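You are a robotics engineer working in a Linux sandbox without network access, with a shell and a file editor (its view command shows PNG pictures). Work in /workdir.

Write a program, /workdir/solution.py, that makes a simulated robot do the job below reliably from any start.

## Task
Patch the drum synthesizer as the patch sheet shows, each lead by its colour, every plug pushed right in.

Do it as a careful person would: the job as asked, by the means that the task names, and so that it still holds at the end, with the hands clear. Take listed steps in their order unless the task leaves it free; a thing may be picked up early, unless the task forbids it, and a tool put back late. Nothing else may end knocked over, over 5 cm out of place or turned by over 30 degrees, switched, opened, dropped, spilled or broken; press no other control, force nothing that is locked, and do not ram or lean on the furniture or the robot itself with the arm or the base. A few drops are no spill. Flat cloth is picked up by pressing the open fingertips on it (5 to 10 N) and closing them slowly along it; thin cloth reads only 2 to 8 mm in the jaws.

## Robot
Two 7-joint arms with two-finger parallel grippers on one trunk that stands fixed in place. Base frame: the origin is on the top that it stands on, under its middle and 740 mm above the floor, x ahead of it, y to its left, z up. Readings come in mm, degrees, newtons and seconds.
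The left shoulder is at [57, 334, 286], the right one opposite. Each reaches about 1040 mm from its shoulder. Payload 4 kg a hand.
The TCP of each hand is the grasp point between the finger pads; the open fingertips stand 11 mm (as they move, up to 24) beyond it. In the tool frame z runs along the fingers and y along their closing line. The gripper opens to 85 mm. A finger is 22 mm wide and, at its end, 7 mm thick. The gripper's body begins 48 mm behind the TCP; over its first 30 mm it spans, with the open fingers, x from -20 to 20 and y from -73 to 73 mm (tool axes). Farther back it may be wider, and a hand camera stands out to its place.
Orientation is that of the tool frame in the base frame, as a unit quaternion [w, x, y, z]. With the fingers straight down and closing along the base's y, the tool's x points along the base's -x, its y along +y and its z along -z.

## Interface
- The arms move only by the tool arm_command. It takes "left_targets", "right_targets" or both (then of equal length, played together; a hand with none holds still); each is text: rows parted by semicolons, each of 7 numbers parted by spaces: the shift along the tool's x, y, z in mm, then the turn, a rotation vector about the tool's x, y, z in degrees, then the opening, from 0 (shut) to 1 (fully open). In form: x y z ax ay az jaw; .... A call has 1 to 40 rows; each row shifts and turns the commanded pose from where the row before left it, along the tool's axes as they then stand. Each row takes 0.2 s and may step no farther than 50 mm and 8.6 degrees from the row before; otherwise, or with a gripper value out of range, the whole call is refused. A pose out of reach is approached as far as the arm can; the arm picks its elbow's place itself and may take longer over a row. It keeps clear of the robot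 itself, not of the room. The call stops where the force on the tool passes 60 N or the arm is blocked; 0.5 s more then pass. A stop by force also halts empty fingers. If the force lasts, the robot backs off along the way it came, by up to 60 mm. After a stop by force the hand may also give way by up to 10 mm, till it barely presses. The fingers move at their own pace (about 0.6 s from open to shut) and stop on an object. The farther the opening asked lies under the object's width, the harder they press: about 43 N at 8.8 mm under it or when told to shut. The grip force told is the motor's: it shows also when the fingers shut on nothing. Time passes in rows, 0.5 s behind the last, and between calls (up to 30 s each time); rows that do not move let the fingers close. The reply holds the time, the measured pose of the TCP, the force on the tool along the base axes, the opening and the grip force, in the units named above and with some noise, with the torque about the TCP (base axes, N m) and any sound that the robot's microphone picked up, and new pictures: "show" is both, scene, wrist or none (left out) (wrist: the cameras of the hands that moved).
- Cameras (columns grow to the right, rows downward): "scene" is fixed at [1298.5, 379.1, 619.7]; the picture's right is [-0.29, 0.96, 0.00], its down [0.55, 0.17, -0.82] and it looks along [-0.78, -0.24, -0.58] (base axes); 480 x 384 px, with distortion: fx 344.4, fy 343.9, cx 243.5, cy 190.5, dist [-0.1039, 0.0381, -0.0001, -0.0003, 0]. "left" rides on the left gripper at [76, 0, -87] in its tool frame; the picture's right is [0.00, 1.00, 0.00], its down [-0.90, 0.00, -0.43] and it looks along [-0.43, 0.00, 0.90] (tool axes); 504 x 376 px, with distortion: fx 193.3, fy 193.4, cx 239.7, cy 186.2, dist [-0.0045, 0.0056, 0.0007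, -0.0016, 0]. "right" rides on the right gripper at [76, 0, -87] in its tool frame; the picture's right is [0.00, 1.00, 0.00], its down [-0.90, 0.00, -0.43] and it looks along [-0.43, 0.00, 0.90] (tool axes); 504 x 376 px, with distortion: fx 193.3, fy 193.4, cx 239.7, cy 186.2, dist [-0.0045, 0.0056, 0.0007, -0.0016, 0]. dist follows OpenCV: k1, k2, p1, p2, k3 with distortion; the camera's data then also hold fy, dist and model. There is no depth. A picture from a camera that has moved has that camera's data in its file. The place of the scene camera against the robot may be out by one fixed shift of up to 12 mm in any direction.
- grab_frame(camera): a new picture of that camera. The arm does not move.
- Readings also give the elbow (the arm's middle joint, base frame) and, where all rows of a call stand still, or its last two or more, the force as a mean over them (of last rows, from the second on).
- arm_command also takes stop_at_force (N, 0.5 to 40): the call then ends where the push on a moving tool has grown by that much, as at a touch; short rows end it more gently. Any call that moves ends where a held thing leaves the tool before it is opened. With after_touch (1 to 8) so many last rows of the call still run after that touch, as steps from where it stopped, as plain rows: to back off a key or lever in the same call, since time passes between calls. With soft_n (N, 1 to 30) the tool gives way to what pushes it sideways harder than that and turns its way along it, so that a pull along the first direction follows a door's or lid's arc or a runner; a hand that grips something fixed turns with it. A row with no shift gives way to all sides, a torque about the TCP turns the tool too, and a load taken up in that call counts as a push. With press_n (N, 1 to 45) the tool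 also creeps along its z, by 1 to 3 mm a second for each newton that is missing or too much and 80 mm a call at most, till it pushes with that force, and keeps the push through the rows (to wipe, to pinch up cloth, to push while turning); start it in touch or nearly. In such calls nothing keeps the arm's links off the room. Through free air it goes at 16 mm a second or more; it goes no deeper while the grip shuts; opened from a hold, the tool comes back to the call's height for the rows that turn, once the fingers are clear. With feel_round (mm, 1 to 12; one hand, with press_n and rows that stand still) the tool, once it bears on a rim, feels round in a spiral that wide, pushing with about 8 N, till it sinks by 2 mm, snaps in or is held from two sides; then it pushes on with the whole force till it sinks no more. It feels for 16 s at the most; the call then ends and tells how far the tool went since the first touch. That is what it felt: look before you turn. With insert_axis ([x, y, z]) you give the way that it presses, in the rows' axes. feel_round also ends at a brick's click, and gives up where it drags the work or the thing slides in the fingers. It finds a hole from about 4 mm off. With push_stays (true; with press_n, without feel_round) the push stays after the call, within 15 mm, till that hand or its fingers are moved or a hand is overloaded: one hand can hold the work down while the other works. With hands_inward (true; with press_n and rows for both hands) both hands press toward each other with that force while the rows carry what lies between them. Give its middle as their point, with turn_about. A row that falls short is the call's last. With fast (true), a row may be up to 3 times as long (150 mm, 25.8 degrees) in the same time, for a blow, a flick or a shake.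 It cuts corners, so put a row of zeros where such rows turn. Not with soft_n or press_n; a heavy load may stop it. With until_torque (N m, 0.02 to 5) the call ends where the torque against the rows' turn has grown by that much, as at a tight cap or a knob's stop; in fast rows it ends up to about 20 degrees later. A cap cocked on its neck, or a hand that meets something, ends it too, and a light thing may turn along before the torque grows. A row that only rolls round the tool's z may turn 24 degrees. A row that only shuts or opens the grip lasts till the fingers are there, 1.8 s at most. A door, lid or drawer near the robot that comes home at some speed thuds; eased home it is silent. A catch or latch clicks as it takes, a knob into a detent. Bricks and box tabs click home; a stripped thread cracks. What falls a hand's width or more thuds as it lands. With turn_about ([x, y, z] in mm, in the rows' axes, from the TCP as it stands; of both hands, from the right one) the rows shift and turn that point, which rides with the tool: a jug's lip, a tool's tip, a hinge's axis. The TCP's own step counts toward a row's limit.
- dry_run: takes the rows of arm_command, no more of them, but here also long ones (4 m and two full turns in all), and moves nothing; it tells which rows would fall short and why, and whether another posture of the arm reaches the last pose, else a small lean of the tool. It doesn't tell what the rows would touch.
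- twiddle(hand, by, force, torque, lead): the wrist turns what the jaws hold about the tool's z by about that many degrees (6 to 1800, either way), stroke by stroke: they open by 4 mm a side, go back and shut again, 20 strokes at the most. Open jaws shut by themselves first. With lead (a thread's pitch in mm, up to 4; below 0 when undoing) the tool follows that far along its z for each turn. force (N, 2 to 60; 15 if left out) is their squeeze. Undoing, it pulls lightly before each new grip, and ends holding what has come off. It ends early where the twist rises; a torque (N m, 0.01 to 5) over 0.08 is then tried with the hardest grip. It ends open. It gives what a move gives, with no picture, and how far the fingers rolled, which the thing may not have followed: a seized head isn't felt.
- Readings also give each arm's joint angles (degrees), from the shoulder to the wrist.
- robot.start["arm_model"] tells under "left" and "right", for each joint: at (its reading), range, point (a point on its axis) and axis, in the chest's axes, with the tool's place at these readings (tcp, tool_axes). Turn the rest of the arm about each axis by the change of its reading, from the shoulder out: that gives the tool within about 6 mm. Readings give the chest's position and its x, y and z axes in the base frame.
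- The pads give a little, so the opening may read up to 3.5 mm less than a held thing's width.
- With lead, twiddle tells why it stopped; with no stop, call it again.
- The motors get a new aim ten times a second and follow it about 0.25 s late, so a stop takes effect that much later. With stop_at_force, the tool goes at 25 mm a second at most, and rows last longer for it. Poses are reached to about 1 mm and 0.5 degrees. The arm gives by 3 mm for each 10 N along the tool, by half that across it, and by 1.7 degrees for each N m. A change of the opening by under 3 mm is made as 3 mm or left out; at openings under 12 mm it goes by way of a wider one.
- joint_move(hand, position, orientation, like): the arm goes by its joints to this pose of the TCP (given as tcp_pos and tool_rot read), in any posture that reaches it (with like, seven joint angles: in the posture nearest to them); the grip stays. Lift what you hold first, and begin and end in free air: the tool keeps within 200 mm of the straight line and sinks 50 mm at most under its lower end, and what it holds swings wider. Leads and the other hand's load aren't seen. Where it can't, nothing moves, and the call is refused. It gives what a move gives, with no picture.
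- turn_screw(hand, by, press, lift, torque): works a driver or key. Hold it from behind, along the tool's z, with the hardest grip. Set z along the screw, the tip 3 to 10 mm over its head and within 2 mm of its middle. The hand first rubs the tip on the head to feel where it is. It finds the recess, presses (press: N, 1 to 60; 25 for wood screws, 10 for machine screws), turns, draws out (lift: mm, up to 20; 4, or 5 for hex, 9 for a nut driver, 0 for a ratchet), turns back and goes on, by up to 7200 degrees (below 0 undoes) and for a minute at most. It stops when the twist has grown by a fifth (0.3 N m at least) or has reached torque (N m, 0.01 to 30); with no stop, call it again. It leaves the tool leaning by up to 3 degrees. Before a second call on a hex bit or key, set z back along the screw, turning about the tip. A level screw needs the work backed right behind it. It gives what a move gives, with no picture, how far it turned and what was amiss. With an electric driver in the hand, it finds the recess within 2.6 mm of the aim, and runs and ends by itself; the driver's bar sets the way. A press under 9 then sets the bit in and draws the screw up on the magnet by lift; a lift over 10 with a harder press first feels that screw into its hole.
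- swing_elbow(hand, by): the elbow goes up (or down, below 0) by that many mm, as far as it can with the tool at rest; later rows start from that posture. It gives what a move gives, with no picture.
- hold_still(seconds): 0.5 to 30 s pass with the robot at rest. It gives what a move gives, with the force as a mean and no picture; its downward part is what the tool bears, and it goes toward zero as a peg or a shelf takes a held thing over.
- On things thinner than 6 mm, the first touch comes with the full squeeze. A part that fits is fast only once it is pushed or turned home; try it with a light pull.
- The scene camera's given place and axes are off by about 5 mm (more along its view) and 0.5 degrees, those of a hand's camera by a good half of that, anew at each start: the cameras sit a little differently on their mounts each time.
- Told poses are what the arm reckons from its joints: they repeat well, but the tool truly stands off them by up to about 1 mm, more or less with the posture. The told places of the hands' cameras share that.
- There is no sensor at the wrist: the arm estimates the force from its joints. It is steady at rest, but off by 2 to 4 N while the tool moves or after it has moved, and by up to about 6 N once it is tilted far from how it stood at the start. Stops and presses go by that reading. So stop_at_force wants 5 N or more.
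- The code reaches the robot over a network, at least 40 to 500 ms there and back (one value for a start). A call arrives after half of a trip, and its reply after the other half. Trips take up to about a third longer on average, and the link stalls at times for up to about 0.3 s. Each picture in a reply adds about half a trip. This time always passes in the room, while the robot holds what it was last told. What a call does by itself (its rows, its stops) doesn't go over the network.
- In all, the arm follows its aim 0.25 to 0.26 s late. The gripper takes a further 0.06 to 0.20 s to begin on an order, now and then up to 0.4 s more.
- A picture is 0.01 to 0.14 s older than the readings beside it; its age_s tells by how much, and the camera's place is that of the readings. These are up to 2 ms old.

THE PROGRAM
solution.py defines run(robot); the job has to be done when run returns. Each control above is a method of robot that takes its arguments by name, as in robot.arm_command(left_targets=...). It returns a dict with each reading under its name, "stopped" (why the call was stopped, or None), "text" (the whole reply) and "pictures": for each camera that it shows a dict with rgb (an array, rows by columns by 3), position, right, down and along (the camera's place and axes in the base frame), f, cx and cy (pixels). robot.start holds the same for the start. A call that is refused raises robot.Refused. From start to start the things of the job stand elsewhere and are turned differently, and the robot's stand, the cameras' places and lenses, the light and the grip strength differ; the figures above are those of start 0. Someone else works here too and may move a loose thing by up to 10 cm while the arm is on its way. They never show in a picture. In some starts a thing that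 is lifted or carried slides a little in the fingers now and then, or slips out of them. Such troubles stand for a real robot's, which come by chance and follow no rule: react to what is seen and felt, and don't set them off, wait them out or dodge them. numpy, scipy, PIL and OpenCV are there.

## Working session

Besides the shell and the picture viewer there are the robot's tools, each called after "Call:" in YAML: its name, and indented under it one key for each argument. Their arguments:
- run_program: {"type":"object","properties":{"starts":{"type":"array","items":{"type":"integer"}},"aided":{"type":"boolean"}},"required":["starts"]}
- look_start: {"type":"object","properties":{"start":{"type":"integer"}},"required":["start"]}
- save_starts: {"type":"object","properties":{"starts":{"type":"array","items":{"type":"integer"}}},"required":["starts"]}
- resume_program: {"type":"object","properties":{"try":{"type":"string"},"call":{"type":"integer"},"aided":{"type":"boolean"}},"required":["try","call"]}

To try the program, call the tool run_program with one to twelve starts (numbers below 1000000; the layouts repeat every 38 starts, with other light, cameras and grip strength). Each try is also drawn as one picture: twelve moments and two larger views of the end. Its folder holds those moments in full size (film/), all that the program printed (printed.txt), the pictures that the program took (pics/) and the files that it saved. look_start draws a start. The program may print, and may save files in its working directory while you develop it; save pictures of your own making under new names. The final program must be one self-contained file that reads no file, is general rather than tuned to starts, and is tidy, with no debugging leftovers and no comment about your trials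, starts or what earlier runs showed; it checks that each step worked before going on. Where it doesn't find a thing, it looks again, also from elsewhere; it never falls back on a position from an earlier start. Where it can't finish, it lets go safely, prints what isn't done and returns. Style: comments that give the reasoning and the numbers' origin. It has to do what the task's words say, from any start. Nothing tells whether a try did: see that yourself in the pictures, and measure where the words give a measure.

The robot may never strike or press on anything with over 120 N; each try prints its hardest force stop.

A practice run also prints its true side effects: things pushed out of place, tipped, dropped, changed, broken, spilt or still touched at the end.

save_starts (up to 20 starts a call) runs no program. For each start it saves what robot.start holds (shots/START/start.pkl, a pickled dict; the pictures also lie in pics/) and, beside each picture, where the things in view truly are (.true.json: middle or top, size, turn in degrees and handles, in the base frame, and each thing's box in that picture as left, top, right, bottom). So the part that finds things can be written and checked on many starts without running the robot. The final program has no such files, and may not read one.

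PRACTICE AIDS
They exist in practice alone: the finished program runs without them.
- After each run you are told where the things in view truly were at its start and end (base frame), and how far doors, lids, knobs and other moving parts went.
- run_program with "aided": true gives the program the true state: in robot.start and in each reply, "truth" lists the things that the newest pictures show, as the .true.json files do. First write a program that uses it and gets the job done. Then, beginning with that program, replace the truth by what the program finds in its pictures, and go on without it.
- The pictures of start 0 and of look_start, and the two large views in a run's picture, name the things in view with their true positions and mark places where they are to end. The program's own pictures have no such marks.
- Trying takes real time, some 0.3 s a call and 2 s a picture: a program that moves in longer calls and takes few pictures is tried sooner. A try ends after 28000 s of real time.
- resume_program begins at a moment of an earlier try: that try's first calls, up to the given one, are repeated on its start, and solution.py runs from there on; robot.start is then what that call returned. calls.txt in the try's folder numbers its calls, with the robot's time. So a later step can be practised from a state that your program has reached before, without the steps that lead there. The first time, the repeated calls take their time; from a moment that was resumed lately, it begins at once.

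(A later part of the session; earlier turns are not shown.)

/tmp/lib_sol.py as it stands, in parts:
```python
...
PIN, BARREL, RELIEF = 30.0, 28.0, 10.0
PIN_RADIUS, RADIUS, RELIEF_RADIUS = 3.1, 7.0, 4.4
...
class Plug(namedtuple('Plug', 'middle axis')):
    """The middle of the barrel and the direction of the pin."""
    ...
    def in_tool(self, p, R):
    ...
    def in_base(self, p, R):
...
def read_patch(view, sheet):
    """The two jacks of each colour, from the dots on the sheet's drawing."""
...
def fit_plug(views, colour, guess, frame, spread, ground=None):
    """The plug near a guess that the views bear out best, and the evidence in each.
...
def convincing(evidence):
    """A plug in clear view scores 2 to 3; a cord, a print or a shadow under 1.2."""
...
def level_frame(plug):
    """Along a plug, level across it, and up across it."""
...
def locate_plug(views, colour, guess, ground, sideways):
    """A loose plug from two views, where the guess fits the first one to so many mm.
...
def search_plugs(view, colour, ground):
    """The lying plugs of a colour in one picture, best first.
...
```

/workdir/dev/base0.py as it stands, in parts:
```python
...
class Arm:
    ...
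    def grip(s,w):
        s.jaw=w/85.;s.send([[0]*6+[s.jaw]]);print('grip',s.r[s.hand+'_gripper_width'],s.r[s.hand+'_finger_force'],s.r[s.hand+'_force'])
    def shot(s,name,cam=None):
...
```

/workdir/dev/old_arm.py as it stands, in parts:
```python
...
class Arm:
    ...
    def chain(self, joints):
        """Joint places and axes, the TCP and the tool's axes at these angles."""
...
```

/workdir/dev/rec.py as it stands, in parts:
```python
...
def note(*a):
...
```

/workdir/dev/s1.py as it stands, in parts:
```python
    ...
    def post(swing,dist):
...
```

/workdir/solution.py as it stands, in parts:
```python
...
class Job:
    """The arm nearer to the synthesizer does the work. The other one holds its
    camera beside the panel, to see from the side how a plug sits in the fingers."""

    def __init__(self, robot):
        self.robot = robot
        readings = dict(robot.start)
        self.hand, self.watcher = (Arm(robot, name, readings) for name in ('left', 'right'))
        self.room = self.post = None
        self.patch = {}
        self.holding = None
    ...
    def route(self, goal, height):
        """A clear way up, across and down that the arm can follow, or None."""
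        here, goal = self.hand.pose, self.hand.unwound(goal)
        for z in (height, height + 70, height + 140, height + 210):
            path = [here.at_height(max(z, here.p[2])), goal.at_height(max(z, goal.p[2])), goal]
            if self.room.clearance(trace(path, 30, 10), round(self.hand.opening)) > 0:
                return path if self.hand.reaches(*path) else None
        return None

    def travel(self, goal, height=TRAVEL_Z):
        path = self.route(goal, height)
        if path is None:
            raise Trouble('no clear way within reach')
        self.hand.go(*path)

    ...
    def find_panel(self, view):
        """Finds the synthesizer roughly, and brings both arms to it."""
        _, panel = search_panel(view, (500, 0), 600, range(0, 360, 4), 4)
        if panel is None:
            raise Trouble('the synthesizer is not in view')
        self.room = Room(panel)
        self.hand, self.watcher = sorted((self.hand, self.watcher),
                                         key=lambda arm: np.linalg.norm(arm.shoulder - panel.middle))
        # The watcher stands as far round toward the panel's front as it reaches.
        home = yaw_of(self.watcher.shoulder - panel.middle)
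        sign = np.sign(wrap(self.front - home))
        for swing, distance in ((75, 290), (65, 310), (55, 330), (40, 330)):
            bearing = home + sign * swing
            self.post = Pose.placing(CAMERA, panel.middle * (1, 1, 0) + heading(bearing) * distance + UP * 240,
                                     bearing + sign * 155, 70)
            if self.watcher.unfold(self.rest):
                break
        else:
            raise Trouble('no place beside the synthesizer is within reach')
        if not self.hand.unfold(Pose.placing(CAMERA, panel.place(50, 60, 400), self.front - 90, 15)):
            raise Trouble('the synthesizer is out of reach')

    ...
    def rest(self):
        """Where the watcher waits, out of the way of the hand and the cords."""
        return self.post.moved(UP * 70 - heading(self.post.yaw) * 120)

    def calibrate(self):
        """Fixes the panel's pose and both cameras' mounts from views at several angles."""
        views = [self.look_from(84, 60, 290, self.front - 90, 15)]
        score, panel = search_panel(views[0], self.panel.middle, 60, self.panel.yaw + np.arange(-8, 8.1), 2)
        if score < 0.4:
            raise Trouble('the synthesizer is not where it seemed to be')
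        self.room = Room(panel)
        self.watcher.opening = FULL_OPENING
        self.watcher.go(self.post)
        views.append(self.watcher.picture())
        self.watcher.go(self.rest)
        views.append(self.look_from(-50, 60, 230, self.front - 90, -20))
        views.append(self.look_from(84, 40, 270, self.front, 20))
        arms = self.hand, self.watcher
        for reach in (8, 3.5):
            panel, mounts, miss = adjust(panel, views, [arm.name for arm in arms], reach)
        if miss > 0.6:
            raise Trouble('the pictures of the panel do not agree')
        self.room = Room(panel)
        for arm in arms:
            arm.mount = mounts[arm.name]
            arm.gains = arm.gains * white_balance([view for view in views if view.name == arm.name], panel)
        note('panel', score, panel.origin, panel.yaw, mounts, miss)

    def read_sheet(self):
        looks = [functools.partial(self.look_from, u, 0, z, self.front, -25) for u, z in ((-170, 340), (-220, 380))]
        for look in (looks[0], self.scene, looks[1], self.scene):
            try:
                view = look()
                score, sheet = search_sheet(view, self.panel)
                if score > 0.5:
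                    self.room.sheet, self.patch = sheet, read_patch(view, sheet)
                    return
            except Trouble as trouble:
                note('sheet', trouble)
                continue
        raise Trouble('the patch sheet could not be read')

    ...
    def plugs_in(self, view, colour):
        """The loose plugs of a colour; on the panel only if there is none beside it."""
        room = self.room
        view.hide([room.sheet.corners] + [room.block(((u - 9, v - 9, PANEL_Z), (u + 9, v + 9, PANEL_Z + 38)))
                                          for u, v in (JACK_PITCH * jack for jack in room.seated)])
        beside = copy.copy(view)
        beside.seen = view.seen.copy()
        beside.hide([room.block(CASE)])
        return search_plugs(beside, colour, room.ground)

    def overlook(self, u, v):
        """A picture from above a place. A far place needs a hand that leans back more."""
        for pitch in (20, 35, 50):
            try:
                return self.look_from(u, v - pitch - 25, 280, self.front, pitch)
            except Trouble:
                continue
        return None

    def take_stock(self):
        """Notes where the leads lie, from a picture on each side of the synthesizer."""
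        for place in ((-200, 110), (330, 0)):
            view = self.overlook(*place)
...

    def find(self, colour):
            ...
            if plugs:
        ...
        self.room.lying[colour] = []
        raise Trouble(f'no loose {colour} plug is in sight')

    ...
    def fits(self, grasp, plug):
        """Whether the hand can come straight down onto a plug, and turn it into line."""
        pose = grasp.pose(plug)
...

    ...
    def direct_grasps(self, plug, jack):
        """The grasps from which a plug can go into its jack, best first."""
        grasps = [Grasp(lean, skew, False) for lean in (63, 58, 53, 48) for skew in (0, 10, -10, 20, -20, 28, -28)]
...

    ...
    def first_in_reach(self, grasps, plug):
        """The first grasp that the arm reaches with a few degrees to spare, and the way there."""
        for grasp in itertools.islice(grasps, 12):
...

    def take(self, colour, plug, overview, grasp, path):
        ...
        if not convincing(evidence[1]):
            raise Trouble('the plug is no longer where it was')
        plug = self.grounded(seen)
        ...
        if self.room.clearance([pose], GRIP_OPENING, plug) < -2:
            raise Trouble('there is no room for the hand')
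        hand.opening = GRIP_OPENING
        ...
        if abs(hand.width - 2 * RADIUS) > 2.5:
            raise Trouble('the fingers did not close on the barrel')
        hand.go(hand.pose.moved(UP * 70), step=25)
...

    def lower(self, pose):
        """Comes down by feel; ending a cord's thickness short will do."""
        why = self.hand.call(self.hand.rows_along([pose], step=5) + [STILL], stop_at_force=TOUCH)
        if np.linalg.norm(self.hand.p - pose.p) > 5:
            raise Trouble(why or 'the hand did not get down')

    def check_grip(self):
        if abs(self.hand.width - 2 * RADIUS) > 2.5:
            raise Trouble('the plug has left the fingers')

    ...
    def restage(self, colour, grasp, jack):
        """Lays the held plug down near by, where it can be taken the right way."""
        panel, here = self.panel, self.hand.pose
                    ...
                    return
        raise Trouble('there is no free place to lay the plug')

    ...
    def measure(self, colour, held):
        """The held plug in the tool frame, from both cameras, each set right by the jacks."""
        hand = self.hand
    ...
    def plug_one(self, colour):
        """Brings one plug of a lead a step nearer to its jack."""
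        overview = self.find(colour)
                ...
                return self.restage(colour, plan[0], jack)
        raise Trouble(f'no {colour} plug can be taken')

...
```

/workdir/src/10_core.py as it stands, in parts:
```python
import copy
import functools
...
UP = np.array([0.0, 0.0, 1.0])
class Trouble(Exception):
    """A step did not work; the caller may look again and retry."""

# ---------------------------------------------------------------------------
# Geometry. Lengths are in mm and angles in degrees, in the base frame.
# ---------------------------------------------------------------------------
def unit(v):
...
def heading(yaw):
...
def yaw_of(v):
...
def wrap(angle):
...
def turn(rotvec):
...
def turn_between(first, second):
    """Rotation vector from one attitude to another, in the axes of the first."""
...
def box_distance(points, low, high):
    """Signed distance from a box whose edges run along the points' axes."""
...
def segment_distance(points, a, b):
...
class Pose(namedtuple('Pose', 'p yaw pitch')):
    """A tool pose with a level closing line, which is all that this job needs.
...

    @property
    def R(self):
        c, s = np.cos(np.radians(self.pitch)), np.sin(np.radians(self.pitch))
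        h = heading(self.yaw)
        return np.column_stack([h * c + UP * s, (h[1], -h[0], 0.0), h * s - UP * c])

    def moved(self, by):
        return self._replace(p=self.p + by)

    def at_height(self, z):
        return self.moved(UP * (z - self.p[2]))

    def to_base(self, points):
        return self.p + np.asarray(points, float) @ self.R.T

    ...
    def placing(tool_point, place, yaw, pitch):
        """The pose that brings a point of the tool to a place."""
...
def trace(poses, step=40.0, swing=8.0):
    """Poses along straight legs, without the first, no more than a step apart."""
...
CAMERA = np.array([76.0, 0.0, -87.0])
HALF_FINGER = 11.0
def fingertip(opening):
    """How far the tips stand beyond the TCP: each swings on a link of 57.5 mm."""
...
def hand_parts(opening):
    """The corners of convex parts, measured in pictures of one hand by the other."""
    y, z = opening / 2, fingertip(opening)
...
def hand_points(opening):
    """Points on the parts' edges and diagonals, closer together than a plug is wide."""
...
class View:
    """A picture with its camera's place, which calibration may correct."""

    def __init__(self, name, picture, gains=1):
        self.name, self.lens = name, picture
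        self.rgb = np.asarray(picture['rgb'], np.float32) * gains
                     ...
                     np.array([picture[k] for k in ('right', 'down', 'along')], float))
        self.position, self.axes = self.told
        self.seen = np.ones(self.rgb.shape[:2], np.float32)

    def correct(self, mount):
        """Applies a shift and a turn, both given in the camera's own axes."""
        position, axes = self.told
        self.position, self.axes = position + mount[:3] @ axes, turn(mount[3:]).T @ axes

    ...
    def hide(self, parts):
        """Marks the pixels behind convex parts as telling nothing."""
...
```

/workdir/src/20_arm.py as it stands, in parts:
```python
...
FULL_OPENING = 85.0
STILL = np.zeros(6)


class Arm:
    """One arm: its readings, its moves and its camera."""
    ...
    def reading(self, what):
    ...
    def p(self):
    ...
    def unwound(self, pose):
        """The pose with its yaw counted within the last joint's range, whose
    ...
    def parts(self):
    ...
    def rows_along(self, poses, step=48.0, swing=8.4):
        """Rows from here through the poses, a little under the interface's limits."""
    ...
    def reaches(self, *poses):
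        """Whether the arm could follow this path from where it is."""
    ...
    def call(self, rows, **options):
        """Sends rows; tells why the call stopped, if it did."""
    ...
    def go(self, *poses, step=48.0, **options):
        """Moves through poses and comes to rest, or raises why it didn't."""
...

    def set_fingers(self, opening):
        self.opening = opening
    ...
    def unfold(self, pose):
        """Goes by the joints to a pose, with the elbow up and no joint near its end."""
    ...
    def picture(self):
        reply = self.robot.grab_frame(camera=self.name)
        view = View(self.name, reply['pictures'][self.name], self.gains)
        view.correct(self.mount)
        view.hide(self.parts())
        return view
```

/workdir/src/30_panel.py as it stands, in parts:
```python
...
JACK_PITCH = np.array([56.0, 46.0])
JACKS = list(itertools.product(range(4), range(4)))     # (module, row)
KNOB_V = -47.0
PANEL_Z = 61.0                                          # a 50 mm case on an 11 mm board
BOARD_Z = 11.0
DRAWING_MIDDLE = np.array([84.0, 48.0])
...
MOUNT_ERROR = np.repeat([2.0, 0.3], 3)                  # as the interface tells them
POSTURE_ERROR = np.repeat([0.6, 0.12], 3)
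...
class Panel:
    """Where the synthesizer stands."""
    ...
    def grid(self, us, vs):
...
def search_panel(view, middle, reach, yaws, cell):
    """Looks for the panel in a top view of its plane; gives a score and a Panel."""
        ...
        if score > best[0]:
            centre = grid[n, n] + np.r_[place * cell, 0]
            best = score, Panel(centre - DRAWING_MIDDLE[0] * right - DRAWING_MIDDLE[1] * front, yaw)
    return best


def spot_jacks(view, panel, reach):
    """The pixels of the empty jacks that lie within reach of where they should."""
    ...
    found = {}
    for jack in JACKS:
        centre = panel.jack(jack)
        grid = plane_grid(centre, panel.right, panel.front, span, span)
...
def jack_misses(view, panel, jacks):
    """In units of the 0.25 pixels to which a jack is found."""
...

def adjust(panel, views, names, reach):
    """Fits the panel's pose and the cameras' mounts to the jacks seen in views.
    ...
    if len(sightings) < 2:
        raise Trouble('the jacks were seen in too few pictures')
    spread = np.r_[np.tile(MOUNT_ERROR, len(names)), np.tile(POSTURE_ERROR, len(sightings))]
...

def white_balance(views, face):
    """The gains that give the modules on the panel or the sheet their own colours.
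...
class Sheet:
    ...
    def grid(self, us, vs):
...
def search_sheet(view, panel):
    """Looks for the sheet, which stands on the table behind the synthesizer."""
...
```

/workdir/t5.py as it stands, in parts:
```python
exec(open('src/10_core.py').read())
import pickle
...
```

```bash
cd /workdir && cp -r src src_old1 && python - <<'E'
s=open('src/30_panel.py').read()
a=s.index('def adjust(');b=s.index('def white_balance(')
s=s[:a]+'''def adjust(panel, sightings, loose=()):
    """Fits the panel's pose to the jacks seen in views, and with it the mounts of
    the cameras named as loose.

    Each view may be off a little by itself, since the arm stands off its told
    pose. Gives the panel, the mounts' changes and the rms miss in pixels.
    """
    spread = np.r_[10.0, 10.0, 2.0, np.tile(MOUNT_ERROR, len(loose)), np.tile(POSTURE_ERROR, len(sightings))]

    def unpack(x):
        errors = x[3:].reshape(-1, 6)
        return panel.moved(x[:2], x[2]), dict(zip(loose, errors)), errors[len(loose):]

    def misses(x):
        trial, mounts, postures = unpack(x)
        for (view, _), posture in zip(sightings, postures):
            view.correct(mounts.get(view.name, 0) + posture)
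        return np.concatenate([jack_misses(view, trial, jacks) for view, jacks in sightings] + [x / spread])

    x = least_squares(misses, spread * 0, loss='soft_l1').x
    return *unpack(x)[:2], 0.25 * np.sqrt(np.mean(misses(x)[:-len(spread)] ** 2))


'''+s[b:]
s=s.replace('''    @property
    def middle(self):
        return self.place(*DRAWING_MIDDLE)
''','''    @property
    def middle(self):
        return self.place(*DRAWING_MIDDLE)

    @staticmethod
    def around(middle, yaw):
        return Panel(middle - Panel(np.zeros(3), yaw).middle, yaw)

    def moved(self, shift, swing):
        return Panel.around(self.middle + (*shift, 0), self.yaw + swing)
''')
s=s.replace('''            centre = grid[n, n] + np.r_[place * cell, 0]
            best = score, Panel(centre - DRAWING_MIDDLE[0] * right - DRAWING_MIDDLE[1] * front, yaw)
''','''            best = score, Panel.around(grid[n, n] + (*place * cell, 0), yaw)
''')
s=s.replace('''def spot_jacks(view, panel, reach):''','''def spot_jacks(view, panel, reach, jacks=JACKS):''')
s=s.replace('''    for jack in JACKS:
        centre = panel.jack(jack)''','''    for jack in jacks:
        centre = panel.jack(jack)''')
open('src/30_panel.py','w').write(s)

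s=open('src/10_core.py').read()
s=s.replace('''    def __init__(self, name, picture, gains=1):
        self.name, self.lens = name, picture''','''    def __init__(self, name, picture, gains=1, mount=np.zeros(6)):
        self.name, self.lens, self.mount = name, picture, mount''')
s=s.replace('''        self.position, self.axes = self.told
        self.seen''','''        self.correct(0)
        self.seen''')
s=s.replace('''    def correct(self, mount):
        """Applies a shift and a turn, both given in the camera's own axes."""
        position, axes = self.told
        self.position, self.axes = position + mount[:3] @ axes, turn(mount[3:]).T @ axes''','''    def correct(self, error):
        """Applies the mount's error and a further one: a shift and a turn in the camera's axes."""
        (position, axes), error = self.told, self.mount + error
        self.position, self.axes = position + error[:3] @ axes, turn(error[3:]).T @ axes''')
s=s.replace('''# ---------------------------------------------------------------------------
# Geometry.''','''class Snag(Trouble):
    """The hand, or the lead in it, was held back on its way."""


# ---------------------------------------------------------------------------
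# Geometry.''')
s='''"""Patches the drum synthesizer as its patch sheet shows.

The arm nearer to the synthesizer finds the panel, reads the sheet and then takes
one plug after another from where it lies. Over the jack both hand cameras measure
how the plug sits in the fingers. The pin is felt into the jack and let go, and the
fingertips press the plug home from above, which also tells how deep it sits. A cord
that has got under a plug is combed out. The synthesizer stands loose, so wherever
a cord could catch on the hand, the hand moves by feel.
"""
'''+s
open('src/10_core.py','w').write(s)

s=open('src/20_arm.py').read()
s=s.replace('''        view = View(self.name, reply['pictures'][self.name], self.gains)
        view.correct(self.mount)
''','''        view = View(self.name, reply['pictures'][self.name], self.gains, self.mount)
''')
s=s.replace('''    def set_fingers(self, opening):''','''    def feel(self, *poses, step=10.0):
        """Moves until something holds the hand back; tells whether it got through.

        A stop by the reading's own error leaves no force at rest, and the move goes on.
        """
        ahead = trace([self.pose, *map(self.unwound, poses)], step, 4.0)
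        for _ in range(6):
            if not self.call(self.rows_along(ahead) + [STILL], stop_at_force=TOUCH):
                return True
            why = self.readings['stopped']
            self.call([STILL] * 3)
            note('  stop', why and why[20:90], self.p, self.force)
            if not why or np.linalg.norm(self.force) > TOUCH - 2:
                break
            here = self.pose
            ahead = ahead[min(np.argmin([pose.apart(here) for pose in ahead]) + 1, len(ahead) - 1):]
        return False

    def set_fingers(self, opening):''')
s=s.replace('''STILL = np.zeros(6)
''','''STILL = np.zeros(6)
TOUCH = 7.0     # N: over the reading's error of 4, under the 10 that drag the synthesizer
''')
open('src/20_arm.py','w').write(s)
s=open('src/10_core.py').read()
s=s.replace('''    def to_base(self, points):
        return self.p + np''','''    def apart(self, other):
        """A distance in which a degree counts as much as it moves the camera."""
        return np.linalg.norm([*(self.p - other.p), 2 * (self.yaw - other.yaw), 2 * (self.pitch - other.pitch)])

    def to_base(self, points):
        return self.p + np''')
open('src/10_core.py','w').write(s)
E
cat > src/50_room.py <<'E'


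# ---------------------------------------------------------------------------
# What the hand has to keep clear of, and the poses that follow from it
# ---------------------------------------------------------------------------

CASE = ((-40.0, -73.0, 0.0), (208.0, 168.0, PANEL_Z))           # u, v, height
BOARD = ((-373.0, -109.0, -20.0), (225.0, 202.0, BOARD_Z))
KNOBS = ((-12.0, KNOB_V - 12, 0.0), (180.0, KNOB_V + 12, PANEL_Z + 17))
CORD = 390.0                        # its length between the plugs
GRIP_OPENING = 26.0                 # leaves 6 mm on each side of the barrel
BITE = 6.3                          # how far the fingers reach below a lying plug's axis


class Room:
    """The synthesizer, the sheet, and the plugs as they were last seen."""

    def __init__(self, panel):
        self.panel = panel
        self.board = panel          # the board stays, should the synthesizer shift on it
        self.sheet = None
        self.seated = {}            # jack: the colour of the plug that stands in it
        self.lying = {}             # colour: plugs

    def standing(self, jack):
        return Plug(self.panel.jack(jack) + UP * BARREL / 2, -UP)

    def anchors(self, colour):
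        """Where a lead's cord leaves its seated plugs."""
        return [self.standing(jack).tail for jack in self.seated if self.seated[jack] == colour]

    def block(self, box):
        return np.array([self.panel.place(*corner) for corner in itertools.product(*zip(*box))])

    def ground(self, points):
        over = [box_distance(frame.local(points) * (1, 1, 0), *box) <= 0
                for frame, box in ((self.panel, CASE), (self.board, BOARD))]
        return np.select(over, [PANEL_Z, BOARD_Z], 0.0)

    def gap(self, points, besides=None):
        """The least distance from the points to anything but one plug, less a margin
        for how well its place is known. The fingers may all but touch the ground."""
        if (points[:, 2] < self.ground(points) - 0.5).any():
            return -1.0
        local = self.panel.local(points)
        gaps = [box_distance(local, *KNOBS) - 6, np.linalg.norm(points[:, :2], axis=1) - 90]    # the trunk
        if besides is None or self.ground(besides.middle) < PANEL_Z:
            gaps.append(box_distance(local, *CASE) - 4)
        if self.sheet:
            gaps.append(self.sheet.distance(points) - 25)
        low = points[points[:, 2] < PANEL_Z + 60]
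        plugs = [*map(self.standing, self.seated), *itertools.chain(*self.lying.values())]
        if len(low):
            gaps += [plug.distance(low) - 1 for plug in plugs
                     if besides is None or np.linalg.norm(plug.middle - besides.middle) > 12]
        return min(gap.min() for gap in gaps)

    def clearance(self, poses, opening, besides=None):
        return min(self.gap(pose.to_base(hand_points(round(opening))), besides) for pose in poses)

    def cord_clearance(self, pose):
        """From the cords, which leave the seated plugs straight up for some 40 mm."""
        points = pose.to_base(hand_points(GRIP_OPENING))
        tails = [self.standing(jack).tail for jack in self.seated]
        return min([segment_distance(points, tail, tail + UP * 40).min() for tail in tails] + [15.0])

    def among_loops(self, pose):
        """Whether a finished lead's cord is long enough to pass round a part of the hand."""
        points = pose.to_base(np.vstack(hand_parts(GRIP_OPENING)))
        loops = [ends for ends in map(self.anchors, set(self.seated.values())) if len(ends) == 2]
        return any(np.linalg.norm(points[:, None] - ends, axis=2).sum(1).min() < CORD for ends in loops)


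class Grasp(namedtuple('Grasp', 'lean skew flipped')):
    """A way to take a plug by its barrel.

    The hand leans back over the cord, so that it need not lie flat when the
    plug is upright; flipped, it leans over the pin. A skew swings the hand away
    from a wall, and the closing pads then turn the plug into line with them.
    """

    def pose(self, plug):
        sign = -1 if self.flipped else 1
        ahead = sign * plug.axis @ turn(UP * self.skew).T
        up = level_frame(Plug(plug.middle, ahead))[2]
        # The finger's upper corner stays 6 mm short of the barrel's front.
        back = min(2 * HALF_FINGER * np.cos(np.radians(self.lean)) - BARREL / 2 + 6, HALF_FINGER)
        return Pose.placing((-HALF_FINGER, 0, fingertip(2 * RADIUS)), plug.middle - back * ahead - BITE * up,
                            yaw_of(ahead), self.lean + np.degrees(np.arcsin(ahead[2])))

    def held(self):
        """The plug in the tool frame, once the fingers have shut."""
        plug = Plug(np.zeros(3), heading(0))
        pose = self._replace(skew=0).pose(plug)
        return plug.in_tool(pose.p, pose.R)


def upright(held, tip, yaw):
    """The pose that holds a plug pin down, with its tip at a place."""
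    return Pose.placing(held.tip, tip, yaw, np.degrees(np.arctan2(held.axis[2], held.axis[0])) - 90)


def winding(path, anchor):
    """How far a held lead's cord, which starts out behind the hand, ends up wound round it."""
    angles = [yaw_of(anchor - pose.p) - pose.yaw - 180 for pose in trace(path)]
    return abs(np.unwrap([wrap(angles[0]), *angles], period=360)[-1])
E
cat > src/60_job.py <<'E'


# ---------------------------------------------------------------------------
# The job
# ---------------------------------------------------------------------------

CLEAR_Z = 325.0                     # here the fingertips pass over a loop that stands upright
CARRY_Z = 190.0                     # lower, so that the lead's other plug is dragged less
HOVER = 80.0                        # a pin this far over the panel shows above most cords
LOOK_OPENING = 50.0
COMB_OPENING = 20.0                 # the fingers pass the barrel, a 5 mm cord does not pass between
PRESS_OPENING = 10.5                # they pass the relief and bear on the barrel's shoulder
ENTRY_PUSH, HOME_PUSH = 18.0, 45.0  # N; the first does not slide the plug in the fingers
PROUD = 2.0                         # a cord under the barrel leaves it 4 mm proud


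class Job:
    """The arm nearer to the synthesizer does the work. The other one holds its
    camera beside the panel, to see from the side how a plug sits in the fingers."""

    def __init__(self, robot):
        self.robot = robot
        readings = dict(robot.start)
        self.hand, self.watcher = (Arm(robot, name, readings) for name in ('left', 'right'))
        self.room = self.post = None
        self.patch = {}             # colour: its two jacks
        self.home = set()           # the jacks whose plugs were felt to be right in
        self.holding = None         # the colour and the grasp of the plug in the fingers

    @property
    def panel(self):
        return self.room.panel

    @property
    def front(self):
        return self.panel.yaw - 90

    def open_jacks(self, colour):
        return [jack for jack in self.patch[colour] if jack not in self.room.seated]

    # ----- getting about -----

    def move(self, *poses, step=48.0):
        """Follows a path: by feel where a pull on a cord would drag the synthesizer."""
        hand = self.hand
        path = trace([hand.pose, *map(hand.unwound, poses)], step, 8.0)
        tethered = self.holding and self.room.anchors(self.holding[0])
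        risky = [bool(tethered) or self.room.among_loops(pose) for pose in [hand.pose, *path]]
        for by_feel, legs in itertools.groupby(zip(path, risky, risky[1:]), lambda leg: leg[1] or leg[2]):
            stretch = [leg[0] for leg in legs]
            if not by_feel:
                hand.go(*stretch)
            elif not hand.feel(*stretch):
                raise Snag('something holds the hand back')

    def route(self, goal, height, via=()):
        """A clear way up, across and down that the arm can follow, or None."""
        hand = self.hand
        stops = [hand.pose, *map(hand.unwound, [*via, goal])]
        for z in height + np.arange(4) * 60:
            path = [stop.at_height(max(z, stop.p[2])) for stop in stops] + stops[-1:]
            if self.room.clearance(trace(path, 30, 10), hand.opening) > 0:
                return path if hand.reaches(*path) else None
        return None

    def empty_route(self, goal):
        """An empty hand goes over the loops rather than through them."""
        middle = trace([self.hand.pose, self.hand.unwound(goal)])
        crossing = any(self.room.among_loops(pose.at_height(max(pose.p[2], CARRY_Z))) for pose in middle[2:-2])
        return crossing and self.route(goal, CLEAR_Z) or self.route(goal, CARRY_Z - 40)

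    def withdraw(self):
        """Rises out of the cords. One that has caught is given slack and shaken off."""
        hand = self.hand
        for swing, tilt in ((40, -20), (-80, 35), (90, -35), (-120, 20), (70, 0), (0, 0)):
            here = hand.pose
            low = here.moved(UP * 40)
            # A far jack needs a hand that leans toward the robot to get up so high.
            back = heading(hand.outward(here.p))
            tops = [low.at_height(max(CLEAR_Z, low.p[2])).moved(-back * shift)._replace(pitch=here.pitch + lean)
                    for shift in (0, 40, 80, 120) for lean in (0, -15 * np.sign(back @ heading(here.yaw)) * -1)]
            top = next((pose for pose in tops if hand.reaches(low, pose)), low)
            try:
                return self.move(low, top)
            except Snag:
                pull = unit(hand.force) * (1, 1, 0)
                here = hand.pose
                slack = here.at_height(max(here.p[2] - 50, PANEL_Z + 75)).moved(pull * 40)
                note('  hooked', here.p, hand.force)
                hand.feel(slack, slack._replace(yaw=here.yaw + swing, pitch=np.clip(here.pitch + tilt, -35, 35)))
        raise Snag('the hand is caught in a cord')

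    def look_from(self, place, yaw, pitch):
        """A picture with the camera at this place."""
        self.hand.opening = FULL_OPENING
        path = self.empty_route(Pose.placing(CAMERA, place, yaw, pitch))
        if path is None:
            raise Trouble('no clear way within reach')
        self.move(*path)
        return self.hand.picture()

    # ----- the survey -----

    def scene(self):
        view = View('scene', self.robot.grab_frame(camera='scene')['pictures']['scene'])
        view.hide(self.hand.parts() + self.watcher.parts())
        return view

    def find_panel(self, view):
        """Finds the synthesizer roughly, and brings both arms to it."""
        _, panel = search_panel(view, (500, 0), 600, range(0, 360, 4), 4)
        if panel is None:
            raise Trouble('the synthesizer is not in view')
        self.room = Room(panel)
        self.hand, self.watcher = sorted((self.hand, self.watcher),
                                         key=lambda arm: np.linalg.norm(arm.shoulder - panel.middle))
        # The watcher stands as far round toward the panel's front as it reaches.
        home = yaw_of(self.watcher.shoulder - panel.middle)
        sign = np.sign(wrap(self.front - home))
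        for swing, distance in ((75, 290), (65, 310), (55, 330), (40, 330)):
            bearing = home + sign * swing
            self.post = Pose.placing(CAMERA, panel.middle * (1, 1, 0) + heading(bearing) * distance + UP * 240,
                                     bearing + sign * 155, 70)
            if self.watcher.unfold(self.rest):
                break
        else:
            raise Trouble('no place beside the synthesizer is within reach')
        if not self.hand.unfold(Pose.placing(CAMERA, panel.place(50, 60, 400), self.front - 90, 15)):
            raise Trouble('the synthesizer is out of reach')

    @property
    def rest(self):
        """Where the watcher waits, out of the way of the hand and the cords."""
        return self.post.moved(UP * 70 - heading(self.post.yaw) * 120)

    def side_view(self):
        self.watcher.opening = FULL_OPENING
        self.watcher.go(self.post)
        view = self.watcher.picture()
        self.watcher.go(self.rest)
        return view

    def calibrate(self):
        """Fixes the panel's pose and both cameras' mounts from views at several angles."""
        views = [self.look_from(self.panel.place(84, 60, 290), self.front - 90, 15)]
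        score, panel = search_panel(views[0], self.panel.middle, 60, self.panel.yaw + np.arange(-8, 8.1), 2)
        if score < 0.4:
            raise Trouble('the synthesizer is not where it seemed to be')
        self.room = Room(panel)
        views += [self.side_view(), self.look_from(panel.place(-50, 60, 230), self.front - 90, -20),
                  self.look_from(panel.place(84, 40, 270), self.front, 20)]
        arms = self.hand, self.watcher
        for reach in (8, 3.5):
            sightings = [(view, jacks) for view in views if len(jacks := spot_jacks(view, panel, reach)) >= 4]
            if len(sightings) < 2:
                raise Trouble('the jacks were seen in too few pictures')
            panel, mounts, miss = adjust(panel, sightings, [arm.name for arm in arms])
        if miss > 0.6:
            raise Trouble('the pictures of the panel do not agree')
        self.room = Room(panel)
        for arm in arms:
            arm.mount = arm.mount + mounts[arm.name]
            arm.gains = arm.gains * white_balance([view for view in views if view.name == arm.name], panel)
        note('panel', score, panel.origin, panel.yaw, mounts, miss)

    def read_sheet(self):
        looks = [functools.partial(self.look_from, self.panel.place(u, 0, z), self.front, -25)
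                 for u, z in ((-220, 380), (-170, 340))]
        for look in (looks[0], self.scene, looks[1], self.scene):
            with contextlib.suppress(Trouble):
                view = look()
                score, sheet = search_sheet(view, self.panel)
                if score > 0.5:
                    self.room.sheet, self.patch = sheet, read_patch(view, sheet)
                    return
        raise Trouble('the patch sheet could not be read')

    def survey(self):
        view = View('scene', self.robot.start['pictures']['scene'])
        for attempt in range(3):
            for arm in (self.hand, self.watcher):
                # Even after the 50 mm that a move by the joints may sink, this is above the sheet.
                arm.call(arm.rows_along([arm.pose.at_height(max(arm.p[2], 380 + 40 * attempt))]))
            try:
                self.find_panel(self.scene() if attempt else view)
                self.calibrate()
                return self.read_sheet()
            except Trouble as trouble:
                note('survey', trouble)
                if attempt == 2:
                    raise

    def follow_panel(self, views):
        """Sets the panel and the views right by the empty jacks, for it may have been shifted."""
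        empty = [jack for jack in JACKS if jack not in self.room.seated]

        def guesses():
            yield self.panel, 4
            yield self.panel, 12
            for view in views:
                yield search_panel(view, self.panel.middle, 130, self.panel.yaw + np.arange(-40, 41, 2), 3)[1], 8

        for guess, reach in guesses():
            sightings = [(view, jacks) for view in views if guess and (jacks := spot_jacks(view, guess, reach, empty))]
            if len({jack for _, jacks in sightings for jack in jacks}) >= 3:
                panel, _, miss = adjust(guess, sightings)
                note('  follow', reach, [len(j) for _, j in sightings], self.room.board.local(panel.middle)[:2] - DRAWING_MIDDLE, panel.yaw - self.room.board.yaw, miss)
                if miss < 0.6:
                    self.room.panel = panel
                    return True
        note('  follow failed')
        return False

    # ----- finding plugs -----

    def plugs_in(self, view, colour):
        """The loose plugs of a colour; on the panel only if there is none beside it."""
        room = self.room
        view.hide([room.sheet.corners] + [room.block(((u - 9, v - 9, PANEL_Z), (u + 9, v + 9, PANEL_Z + 38)))
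                                          for u, v in (JACK_PITCH * jack for jack in room.seated)])
        beside = copy.copy(view)
        beside.seen = view.seen.copy()
        beside.hide([room.block(CASE)])
        return search_plugs(beside, colour, room.ground) or search_plugs(view, colour, room.ground)

    def overlook(self, u, v):
        """A picture from above a place. A far place needs a hand that leans back more."""
        for pitch in (20, 35, 50):
            try:
                return self.look_from(self.panel.place(u, v - pitch - 25, 280), self.front, pitch)
            except Snag:
                raise
            except Trouble:
                continue
        return None

    def look_across(self, plug):
        """A picture of a plug's side, which shows how it slopes; best from away from the case."""
        side = level_frame(plug)[1]
        places = [plug.middle + sign * side * 150 + UP * height for height in (220, 270) for sign in (1, -1)]
        places.sort(key=lambda place: place[2] - np.linalg.norm((place - self.panel.middle)[:2]) / 10)
        for place in places:
            sight = plug.middle - place
            # The camera looks 25 degrees behind the fingers, which hide the picture's lower part.
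            pitch = np.degrees(np.arctan2(sight @ self.panel.front, -sight[2])) + 15
            try:
                return [self.look_from(place, self.front, pitch)]
            except Snag:
                raise
            except Trouble:
                continue
        return []

    def take_stock(self):
        """Notes where the leads lie, from a picture on each side of the synthesizer."""
        for place in ((330, 0), (-200, 110)):
            view = self.overlook(*place)
            if view:
                view.hide([self.room.block(CASE)])
                for colour in self.patch:
                    known = self.room.lying.get(colour, [])
                    self.room.lying[colour] = known if len(known) == 2 else (self.plugs_in(view, colour) + known)[:2]
        note('stock', {c: [self.panel.local(p.middle)[:2].round().tolist() for p in P] for c, P in self.room.lying.items()})

    def find(self, colour):
        """Looks for the loose plugs of a lead, first where they last were."""
        room = self.room
        last = [self.panel.local(plug.middle)[:2] for plug in room.lying.get(colour, ())]
        middle = np.mean(last, 0) if last else DRAWING_MIDDLE
        places = [(-170, 110), (330, 20), (84, 70), (-170, -30), (330, -130), (300, 150), (84, 190), (-330, 110)]
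        places.sort(key=lambda place: np.linalg.norm(place - middle))
        if last:
            # A seated lead has drawn its other plug nearer.
            places.insert(0, np.clip(middle, (-150 if room.anchors(colour) else -230, -130), (340, 150)))
        for place in places:
            view = self.overlook(*place)
            guesses = self.plugs_in(view, colour)[:len(self.open_jacks(colour))] if view else []
            if guesses:
                views = [view, *self.look_across(guesses[0])]
                fits = [locate_plug(views, colour, guess, room.ground, 2) for guess in guesses]
                note('  seen', colour, [(self.panel.local(p.middle).round(), round(wrap(yaw_of(p.axis) - self.front)), round(np.degrees(np.arcsin(-p.axis[2]))), e.sum(1)) for p, e in fits])
                room.lying[colour] = [plug for plug, evidence in fits if convincing(evidence[0])]
                if room.lying[colour]:
                    return room.lying[colour]
        room.lying[colour] = []
        raise Trouble(f'no loose {colour} plug is in sight')

    # ----- taking and laying down -----

    def fits(self, grasp, plug):
        """Whether the hand can come straight down onto a plug, and turn it into line."""
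        pose = grasp.pose(plug)
        above = pose.moved(UP * 60)
        return (self.room.clearance(trace([above, pose], 15), GRIP_OPENING, plug) > 0
                and self.room.clearance([above], LOOK_OPENING, plug) > 0)

    def yaws_for(self, held, jack):
        """The turns of the hand in which it can enter a plug, best first."""
        place = self.panel.jack(jack)
        # Across the watcher's line of sight, and leaning toward the robot.
        bearing, outward = yaw_of(self.post.p - place), self.hand.outward(place)
        best = max((bearing - 75, bearing + 75), key=lambda yaw: abs(wrap(yaw - outward)))
        poses = [upright(held, place - UP * (PIN - 8), best + swing) for swing in range(-45, 61, 15)]
        poses = [pose for pose in poses if self.room.clearance([pose], GRIP_OPENING) > 0]
        poses.sort(key=lambda pose: abs(pose.yaw - best) - 3 * self.room.cord_clearance(pose))
        return [pose.yaw for pose in poses]

    def direct_grasps(self, plug, jack):
        """The grasps from which a plug can go into its jack, best first."""
        grasps = [Grasp(lean, skew, False) for lean in (63, 58, 53, 48, 44) for skew in (0, 10, -10, 20, -20, 28, -28)]
        grasps.sort(key=lambda grasp: abs(grasp.skew) - 1.5 * grasp.lean)
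        return (grasp for grasp in grasps if self.fits(grasp, plug) and self.yaws_for(grasp.held(), jack))

    def staging_grasps(self, plug):
        grasps = [Grasp(lean, skew, flipped) for lean in (0, 20, 40) for flipped in (False, True)
                  for skew in (0, 15, -15, 28, -28)]
        grasps.sort(key=lambda grasp: abs(grasp.skew) + abs(grasp.lean - 20) / 4)
        return (grasp for grasp in grasps if self.fits(grasp, plug))

    def first_in_reach(self, grasps, plug):
        """The first grasp that the arm reaches with a few degrees to spare, and the way there."""
        for grasp in itertools.islice(grasps, 12):
            pose = grasp.pose(plug)
            path = self.empty_route(pose.moved(UP * 60))
            if path and self.hand.reaches(*path, pose._replace(yaw=pose.yaw - 6), pose._replace(yaw=pose.yaw + 6)):
                return grasp, path
        return None

    def take(self, colour, plug, grasp, path):
        """Goes over a plug, looks again in case it was moved, and takes it up."""
        hand, room = self.hand, self.room
        self.move(*path)
        others = [other for other in room.lying[colour] if other is not plug]
        seen, evidence = fit_plug([hand.picture()], colour, plug, level_frame(plug), (3, 3, 0.1, 5, 0.1))
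        note('take', colour, self.panel.local(seen.middle), seen.axis * 100, seen.middle - plug.middle, evidence.sum(1), grasp)
        if not convincing(evidence[0]):
            raise Trouble('the plug is no longer where it was')
        room.lying[colour] = others + [seen]
        pose = grasp.pose(seen)
        if room.clearance([pose], GRIP_OPENING, seen) < -2:
            raise Trouble('there is no room for the hand')
        hand.opening = GRIP_OPENING
        self.move(pose.moved(UP * 45), pose.moved(UP * 24), step=20)
        self.lower(pose)
        hand.set_fingers(0)
        note('  grip', hand.width, hand.reading('finger_force'), hand.p - pose.p, hand.force)
        if not self.gripping():
            self.hand.set_fingers(GRIP_OPENING)
            raise Trouble('the fingers did not close on the barrel')
        self.holding = colour, grasp
        room.lying[colour] = others or [seen]
        self.move(hand.pose.moved(UP * 70), step=25)
        self.check_grip()

    def lower(self, pose):
        """Comes down by feel; ending a cord's thickness short will do."""
        self.hand.feel(pose, step=5)
        if np.linalg.norm(self.hand.p - pose.p) > 5:
            raise Trouble('the hand did not get down')

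    def gripping(self):
        return abs(self.hand.width - 2 * RADIUS) < 2.5

    def check_grip(self):
        if not self.gripping():
            self.room.lying[self.holding[0]].append(Plug(self.hand.p * (1, 1, 0) - UP * 50, heading(0)))
            self.let_go()
            raise Trouble('the plug has left the fingers')

    def let_go(self, opening=GRIP_OPENING):
        self.hand.set_fingers(opening)
        self.holding = None

    def lay_down(self):
        """Lays the held plug down near by, where it can be taken the right way."""
        (colour, grasp), room, here = self.holding, self.room, self.hand.pose
        anchors = room.anchors(colour)
        spots = []
        for u, v in itertools.product((-150, -175, -200, -230, 310, 340), (150, 120, 90, 60, 30, 0)):
            place = self.panel.place(u, v)
            # A seated lead draws its plug back and turns it, unless it points away already.
            axis = unit((place - anchors[0]) * (1, 1, 0)) if anchors else self.panel.front
            spot = Plug(np.r_[place[:2], room.ground(place) + RADIUS], axis)
            if all(np.linalg.norm(spot.tail - anchor) < CORD - 70 for anchor in anchors):
                spots.append(spot)
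        spots.sort(key=lambda spot: np.linalg.norm((spot.middle - here.p)[:2]))
        level = grasp._replace(skew=0)
        room.lying[colour] = [plug for plug in room.lying[colour] if not anchors and plug.distance(here.p) > 90]
        for spare, spot in itertools.product((30, 0), spots):
            recoiled = spot._replace(middle=spot.middle - spare * spot.axis)
            if (room.gap(np.linspace(spot.tip, spot.tail, 8)) > 20 and self.fits(level, spot)
                    and self.fits(Grasp(48, 0, False), recoiled)):
                pose = level.pose(spot)
                path = self.route(pose.moved(UP * 25), 90)
                if path:
                    note('  lay', self.panel.local(spot.middle), wrap(yaw_of(spot.axis) - self.front))
                    self.move(*path)
                    self.hand.feel(pose, step=5)
                    self.let_go()
                    room.lying[colour].append(spot)
                    return self.move(self.hand.pose.moved(UP * 60), step=20)
        raise Trouble('there is no free place to lay the plug')

    # ----- plugging in -----

    def carry(self, jack, held, yaws):
        """Brings the held plug upright over its jack; gives the turn of the hand."""
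        hand, place = self.hand, self.panel.jack(jack)
        anchors = self.room.anchors(self.holding[0])
        for yaw in yaws:
            goal = hand.unwound(upright(held, place + UP * HOVER, yaw))
            # Passing the lead's seated plug on the wrong side would wind the cord round the hand.
            ways = [[]]
            for anchor, sign in itertools.product(anchors, (1, -1)):
                half = trace([hand.pose, goal], 1000, 1000)[0]
                aside = unit(np.cross(UP, goal.p - hand.p)) * sign * 70
                ways.append([Pose(np.r_[(anchor + aside)[:2], CARRY_Z], half.yaw, half.pitch)])
            ways.sort(key=lambda via: sum(winding([hand.pose, *via, goal], anchor) > 200 for anchor in anchors))
            for height in (CARRY_Z, CARRY_Z + 60, CARRY_Z + 120):
                path = self.route(goal, height, ways[0])
                if not (path and hand.reaches(*path, upright(held, place - UP * 40, yaw))):
                    break
                note('  carry', jack, yaw, height, len(ways[0]), [winding([hand.pose, *path], a) for a in anchors])
                try:
                    self.move(*path, step=30)
                    return yaw
                except Snag:
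                    self.check_grip()
                    hand.go(hand.pose.moved(unit(hand.force) * 25))
        raise Trouble('there is no way to the jack')

    def measure(self, colour, held):
        """The held plug in the tool frame, from both cameras, each set right by the jacks."""
        hand = self.hand
        self.check_grip()
        views = [hand.picture(), self.side_view()]
        self.follow_panel(views)
        guess = held.in_base(hand.p, hand.R)
        # Flat pads let the plug slide and turn between them, but not across them.
        closing = hand.R[:, 1]
        frame = np.array([guess.axis, closing, np.cross(guess.axis, closing)])
        plug, evidence = fit_plug(views, colour, guess, frame, (3, 0.7, 3, 0.7, 8))
        note('  held', colour, frame @ (plug.middle - guess.middle), np.degrees(frame[1:] @ plug.axis), (evidence * 100).round(), plug.middle, plug.axis * 100)
        return plug.in_tool(hand.p, hand.R)

    def enter(self, jack, held, yaw):
        """Feels the pin into the jack; gives how deep it went, or None if it missed."""
        hand, place = self.hand, self.panel.jack(jack)
        pose = upright(held, place + UP * 4, yaw)
        with contextlib.suppress(Snag):
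            self.move(pose.moved(UP * 30), pose, step=15)
        if np.linalg.norm(hand.p - pose.p) > 8:
            return None
        self.check_grip()
        for width in (4, 6):
            hand.feel(pose)
            why = hand.call([STILL] * 2, press_n=ENTRY_PUSH, feel_round=width, insert_axis=(-UP @ hand.R).tolist())
            miss = held.in_base(hand.p, hand.R).tip - place
            note('  entry', jack, pose.pitch, miss, turn_between(pose.R, hand.R), hand.force, hand.heard, why)
            # Sliding off a cord sinks the pin too, but not below the panel.
            if miss[2] < -7:
                return -miss[2]
        return None

    def insert(self, jack):
        colour, grasp = self.holding
        held = grasp.held()
        yaws = self.yaws_for(held, jack)
        for _ in range(3):
            yaw = self.carry(jack, held, yaws)
            held = self.measure(colour, held)
            depth = self.enter(jack, held, yaw)
            if depth:
                self.let_go(COMB_OPENING)
                self.room.seated[jack] = colour
                self.room.lying[colour] = self.room.lying[colour][:len(self.open_jacks(colour))]
                return self.push_home(jack, yaw, PIN - depth)
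            yaws.sort(key=lambda other: abs(other - yaw) < 20)
        raise Trouble('the pin does not find the jack')

    # ----- pushing home -----

    def astride(self, jack, yaw, height, shift=0.0, pitch=0.0):
        """The pose with a fingertip on each side of a jack, so high over the panel."""
        place = self.panel.jack(jack) + UP * height + heading(yaw) * shift
        return Pose.placing((0, 0, fingertip(self.hand.opening)), place, yaw, pitch)

    def press(self, over, proud):
        """Presses on the barrel's shoulder; gives how far the plug then stands proud."""
        hand = self.hand
        hand.feel(over(BARREL + proud + 5))
        hand.set_fingers(PRESS_OPENING)
        width = hand.width
        why = hand.call([STILL] * 4, press_n=HOME_PUSH)
        proud = hand.p[2] - over(BARREL).p[2]
        note('  press', proud, width, hand.width, (hand.p - over(0).p)[:2], hand.force, hand.heard, why)
        hand.go(over(BARREL + proud + 4))
        hand.call(hand.rows_along([over(BARREL - 8)], step=2), stop_at_force=TOUCH)
        proud = hand.p[2] - over(BARREL).p[2]
        note('  touch', proud, hand.force)
        hand.go(over(BARREL + proud + 4))
        hand.set_fingers(COMB_OPENING)
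        return proud

    def comb(self, over, sign):
        """Sweeps the fingers along the panel past a plug, to push out a cord that lies under it."""
        hand = self.hand
        hand.feel(over(BARREL + 10), over(BARREL + 10, -20 * sign))
        hand.feel(over(-3, -20 * sign), step=5)
        height = max(hand.p[2] - over(0).p[2], 0) + 1.5
        hand.go(over(height, -20 * sign))
        got = hand.feel(over(height, 14 * sign), step=3)
        note('  comb', sign, height, got, hand.force)
        hand.feel(over(height), over(BARREL + 10))

    def push_home(self, jack, yaw, proud):
        """Presses an entered plug right in, combing in four directions if it stays proud."""
        hand = self.hand
        across = yaw + 90 * np.sign(wrap(hand.outward(self.panel.jack(jack)) - yaw))
        for turned, sign in ((yaw, 0), (yaw, -1), (yaw, 1), (across, 1), (across, -1), (yaw, -1), (yaw, 1)):
            # The press itself gives by 14 mm; a far jack is reached with a slight lean.
            for pitch in (0, -6, 6, -12, 12):
                over = functools.partial(self.astride, jack, turned, pitch=pitch)
                if hand.reaches(over(BARREL + 30), over(0, -20), over(0, 20)):
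                    break
            else:
                continue
            if sign:
                self.comb(over, sign)
            proud = self.press(over, proud)
            if proud < -10:
                del self.room.seated[jack]
                raise Trouble('the plug is not in its jack')
            if proud < PROUD:
                self.home.add(jack)
                break
        hand.feel(self.astride(jack, yaw, BARREL + 15))
        self.withdraw()

    # ----- the whole -----

    def plug_one(self, colour):
        """Brings one plug of a lead a step nearer to its jack."""
        # The nearer plug goes first, to the nearer jack, so that the other is dragged least.
        plugs = sorted(self.find(colour), key=lambda plug: np.linalg.norm(plug.middle - self.panel.middle))
        jack = min(self.open_jacks(colour), key=lambda jack: np.linalg.norm(self.panel.jack(jack) - plugs[0].middle))
        self.hand.opening = LOOK_OPENING
        for plug in plugs:
            plan = self.first_in_reach(self.direct_grasps(plug, jack), plug)
            if plan:
                self.take(colour, plug, *plan)
                return self.insert(jack)
        for plug in plugs:
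            plan = self.first_in_reach(self.staging_grasps(plug), plug)
            if plan:
                self.take(colour, plug, *plan)
                return self.lay_down()
        raise Trouble(f'no {colour} plug can be taken')

    def recover(self):
        """Leaves the hand empty and clear of everything."""
        if self.holding:
            try:
                self.check_grip()
                self.lay_down()
            except Trouble as trouble:
                note('  recover', trouble)
                self.let_go()
        with contextlib.suppress(Trouble):
            self.withdraw()

    def next_colour(self):
        def order(colour):
            plugs = self.room.lying.get(colour) or [Plug(self.panel.place(1000, 0), UP)]
            u = self.panel.local(plugs[0].middle)[0]
            return self.failures[colour] // 2, len(self.open_jacks(colour)), u > 0, abs(u)

        todo = [colour for colour in self.patch if self.open_jacks(colour) and self.failures[colour] < 4]
        return min(todo, key=order, default=None)

    def prepare(self):
        self.survey()
        self.take_stock()
        self.failures = dict.fromkeys(self.patch, 0)

    def work(self):
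        for _ in range(30):
            colour = self.next_colour()
            if colour is None:
                break
            try:
                self.plug_one(colour)
            except Trouble as trouble:
                note('TROUBLE', colour, trouble)
                self.failures[colour] += 1
                self.recover()
        self.recover()


def run(robot):
    job = Job(robot)
    job.prepare()
    job.work()
    print(len(job.room.seated), 'seated', len(job.home), 'home')
E
sed -i 's/^import copy$/import contextlib\nimport copy/' src/10_core.py; head -20 src/10_core.py
```

```text
"""Patches the drum synthesizer as its patch sheet shows.

The arm nearer to the synthesizer finds the panel, reads the sheet and then takes
one plug after another from where it lies. Over the jack both hand cameras measure
how the plug sits in the fingers. The pin is felt into the jack and let go, and the
fingertips press the plug home from above, which also tells how deep it sits. A cord
that has got under a plug is combed out. The synthesizer stands loose, so wherever
a cord could catch on the hand, the hand moves by feel.
"""
import contextlib
import copy
import functools
import itertools
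from collections import namedtuple

import cv2
import numpy as np
from scipy.optimize import least_squares, minimize
from scipy.spatial.transform import Rotation
```

```bash
cd /workdir && for r in 013 014 015 016; do echo == $r; cut -c1-330 runs/${r}_start0/printed.txt | head -24; done
```

```text
== 013
0 troubles; twist None heard: snap [ 1.5  0.2 -5.3] Pose(p=array([637.5, 209.4,  88.8]), yaw=np.float64(-149.3928533532665), pitch=np.float64(-39.668187778939014)) [-12.7   2.   36.6] ; real 45 cpu 0
== 014
twist None  [ 0.3 -0.4 -2.2] [-150.  -39.] [-16.6   4.4  38.5] 218.3
twist None heard: snap [ 0.4 -0.5 -4.4] [-149.  -40.] [-13.4   1.6  37.8] 220.1
== 015
twist None heard: snap [ 0.6  0.2 -3.1] [-163.  -38.] [-17.2   3.6  38.8] 495.6
== 016
[[645.0, 214.0, 69.0]]
None [0.9 1.8 3.5] [ 0.3 -0.2 -0.1]
[[645.0, 214.0, 69.0]]
-4 None  [ 1.  -3.5 -0.4] [-1.  -2.8  1. ]
[[645.0, 214.0, 69.0]]
2 None  [-0.7 -1.6  0. ] [1.  2.6 1.4]
[[645.0, 214.0, 69.0]]
8 None  [-1.3 -0.9  0.1] [ 0.1 -0.5  1.9]
[[645.0, 214.0, 69.0]]
14 None  [-0.5 -1.5 -0.3] [0.5 0.9 1.7]
[[645.0, 214.0, 69.0]]
[[645.0, 214.0, 69.0]]
None heard: snap 7.6 [-10.8   4.8  35.5] [ 0.7 -1.1 28.1]
[[645.0, 214.0, 65.0]]
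[[645.0, 214.0, 65.0]]
```

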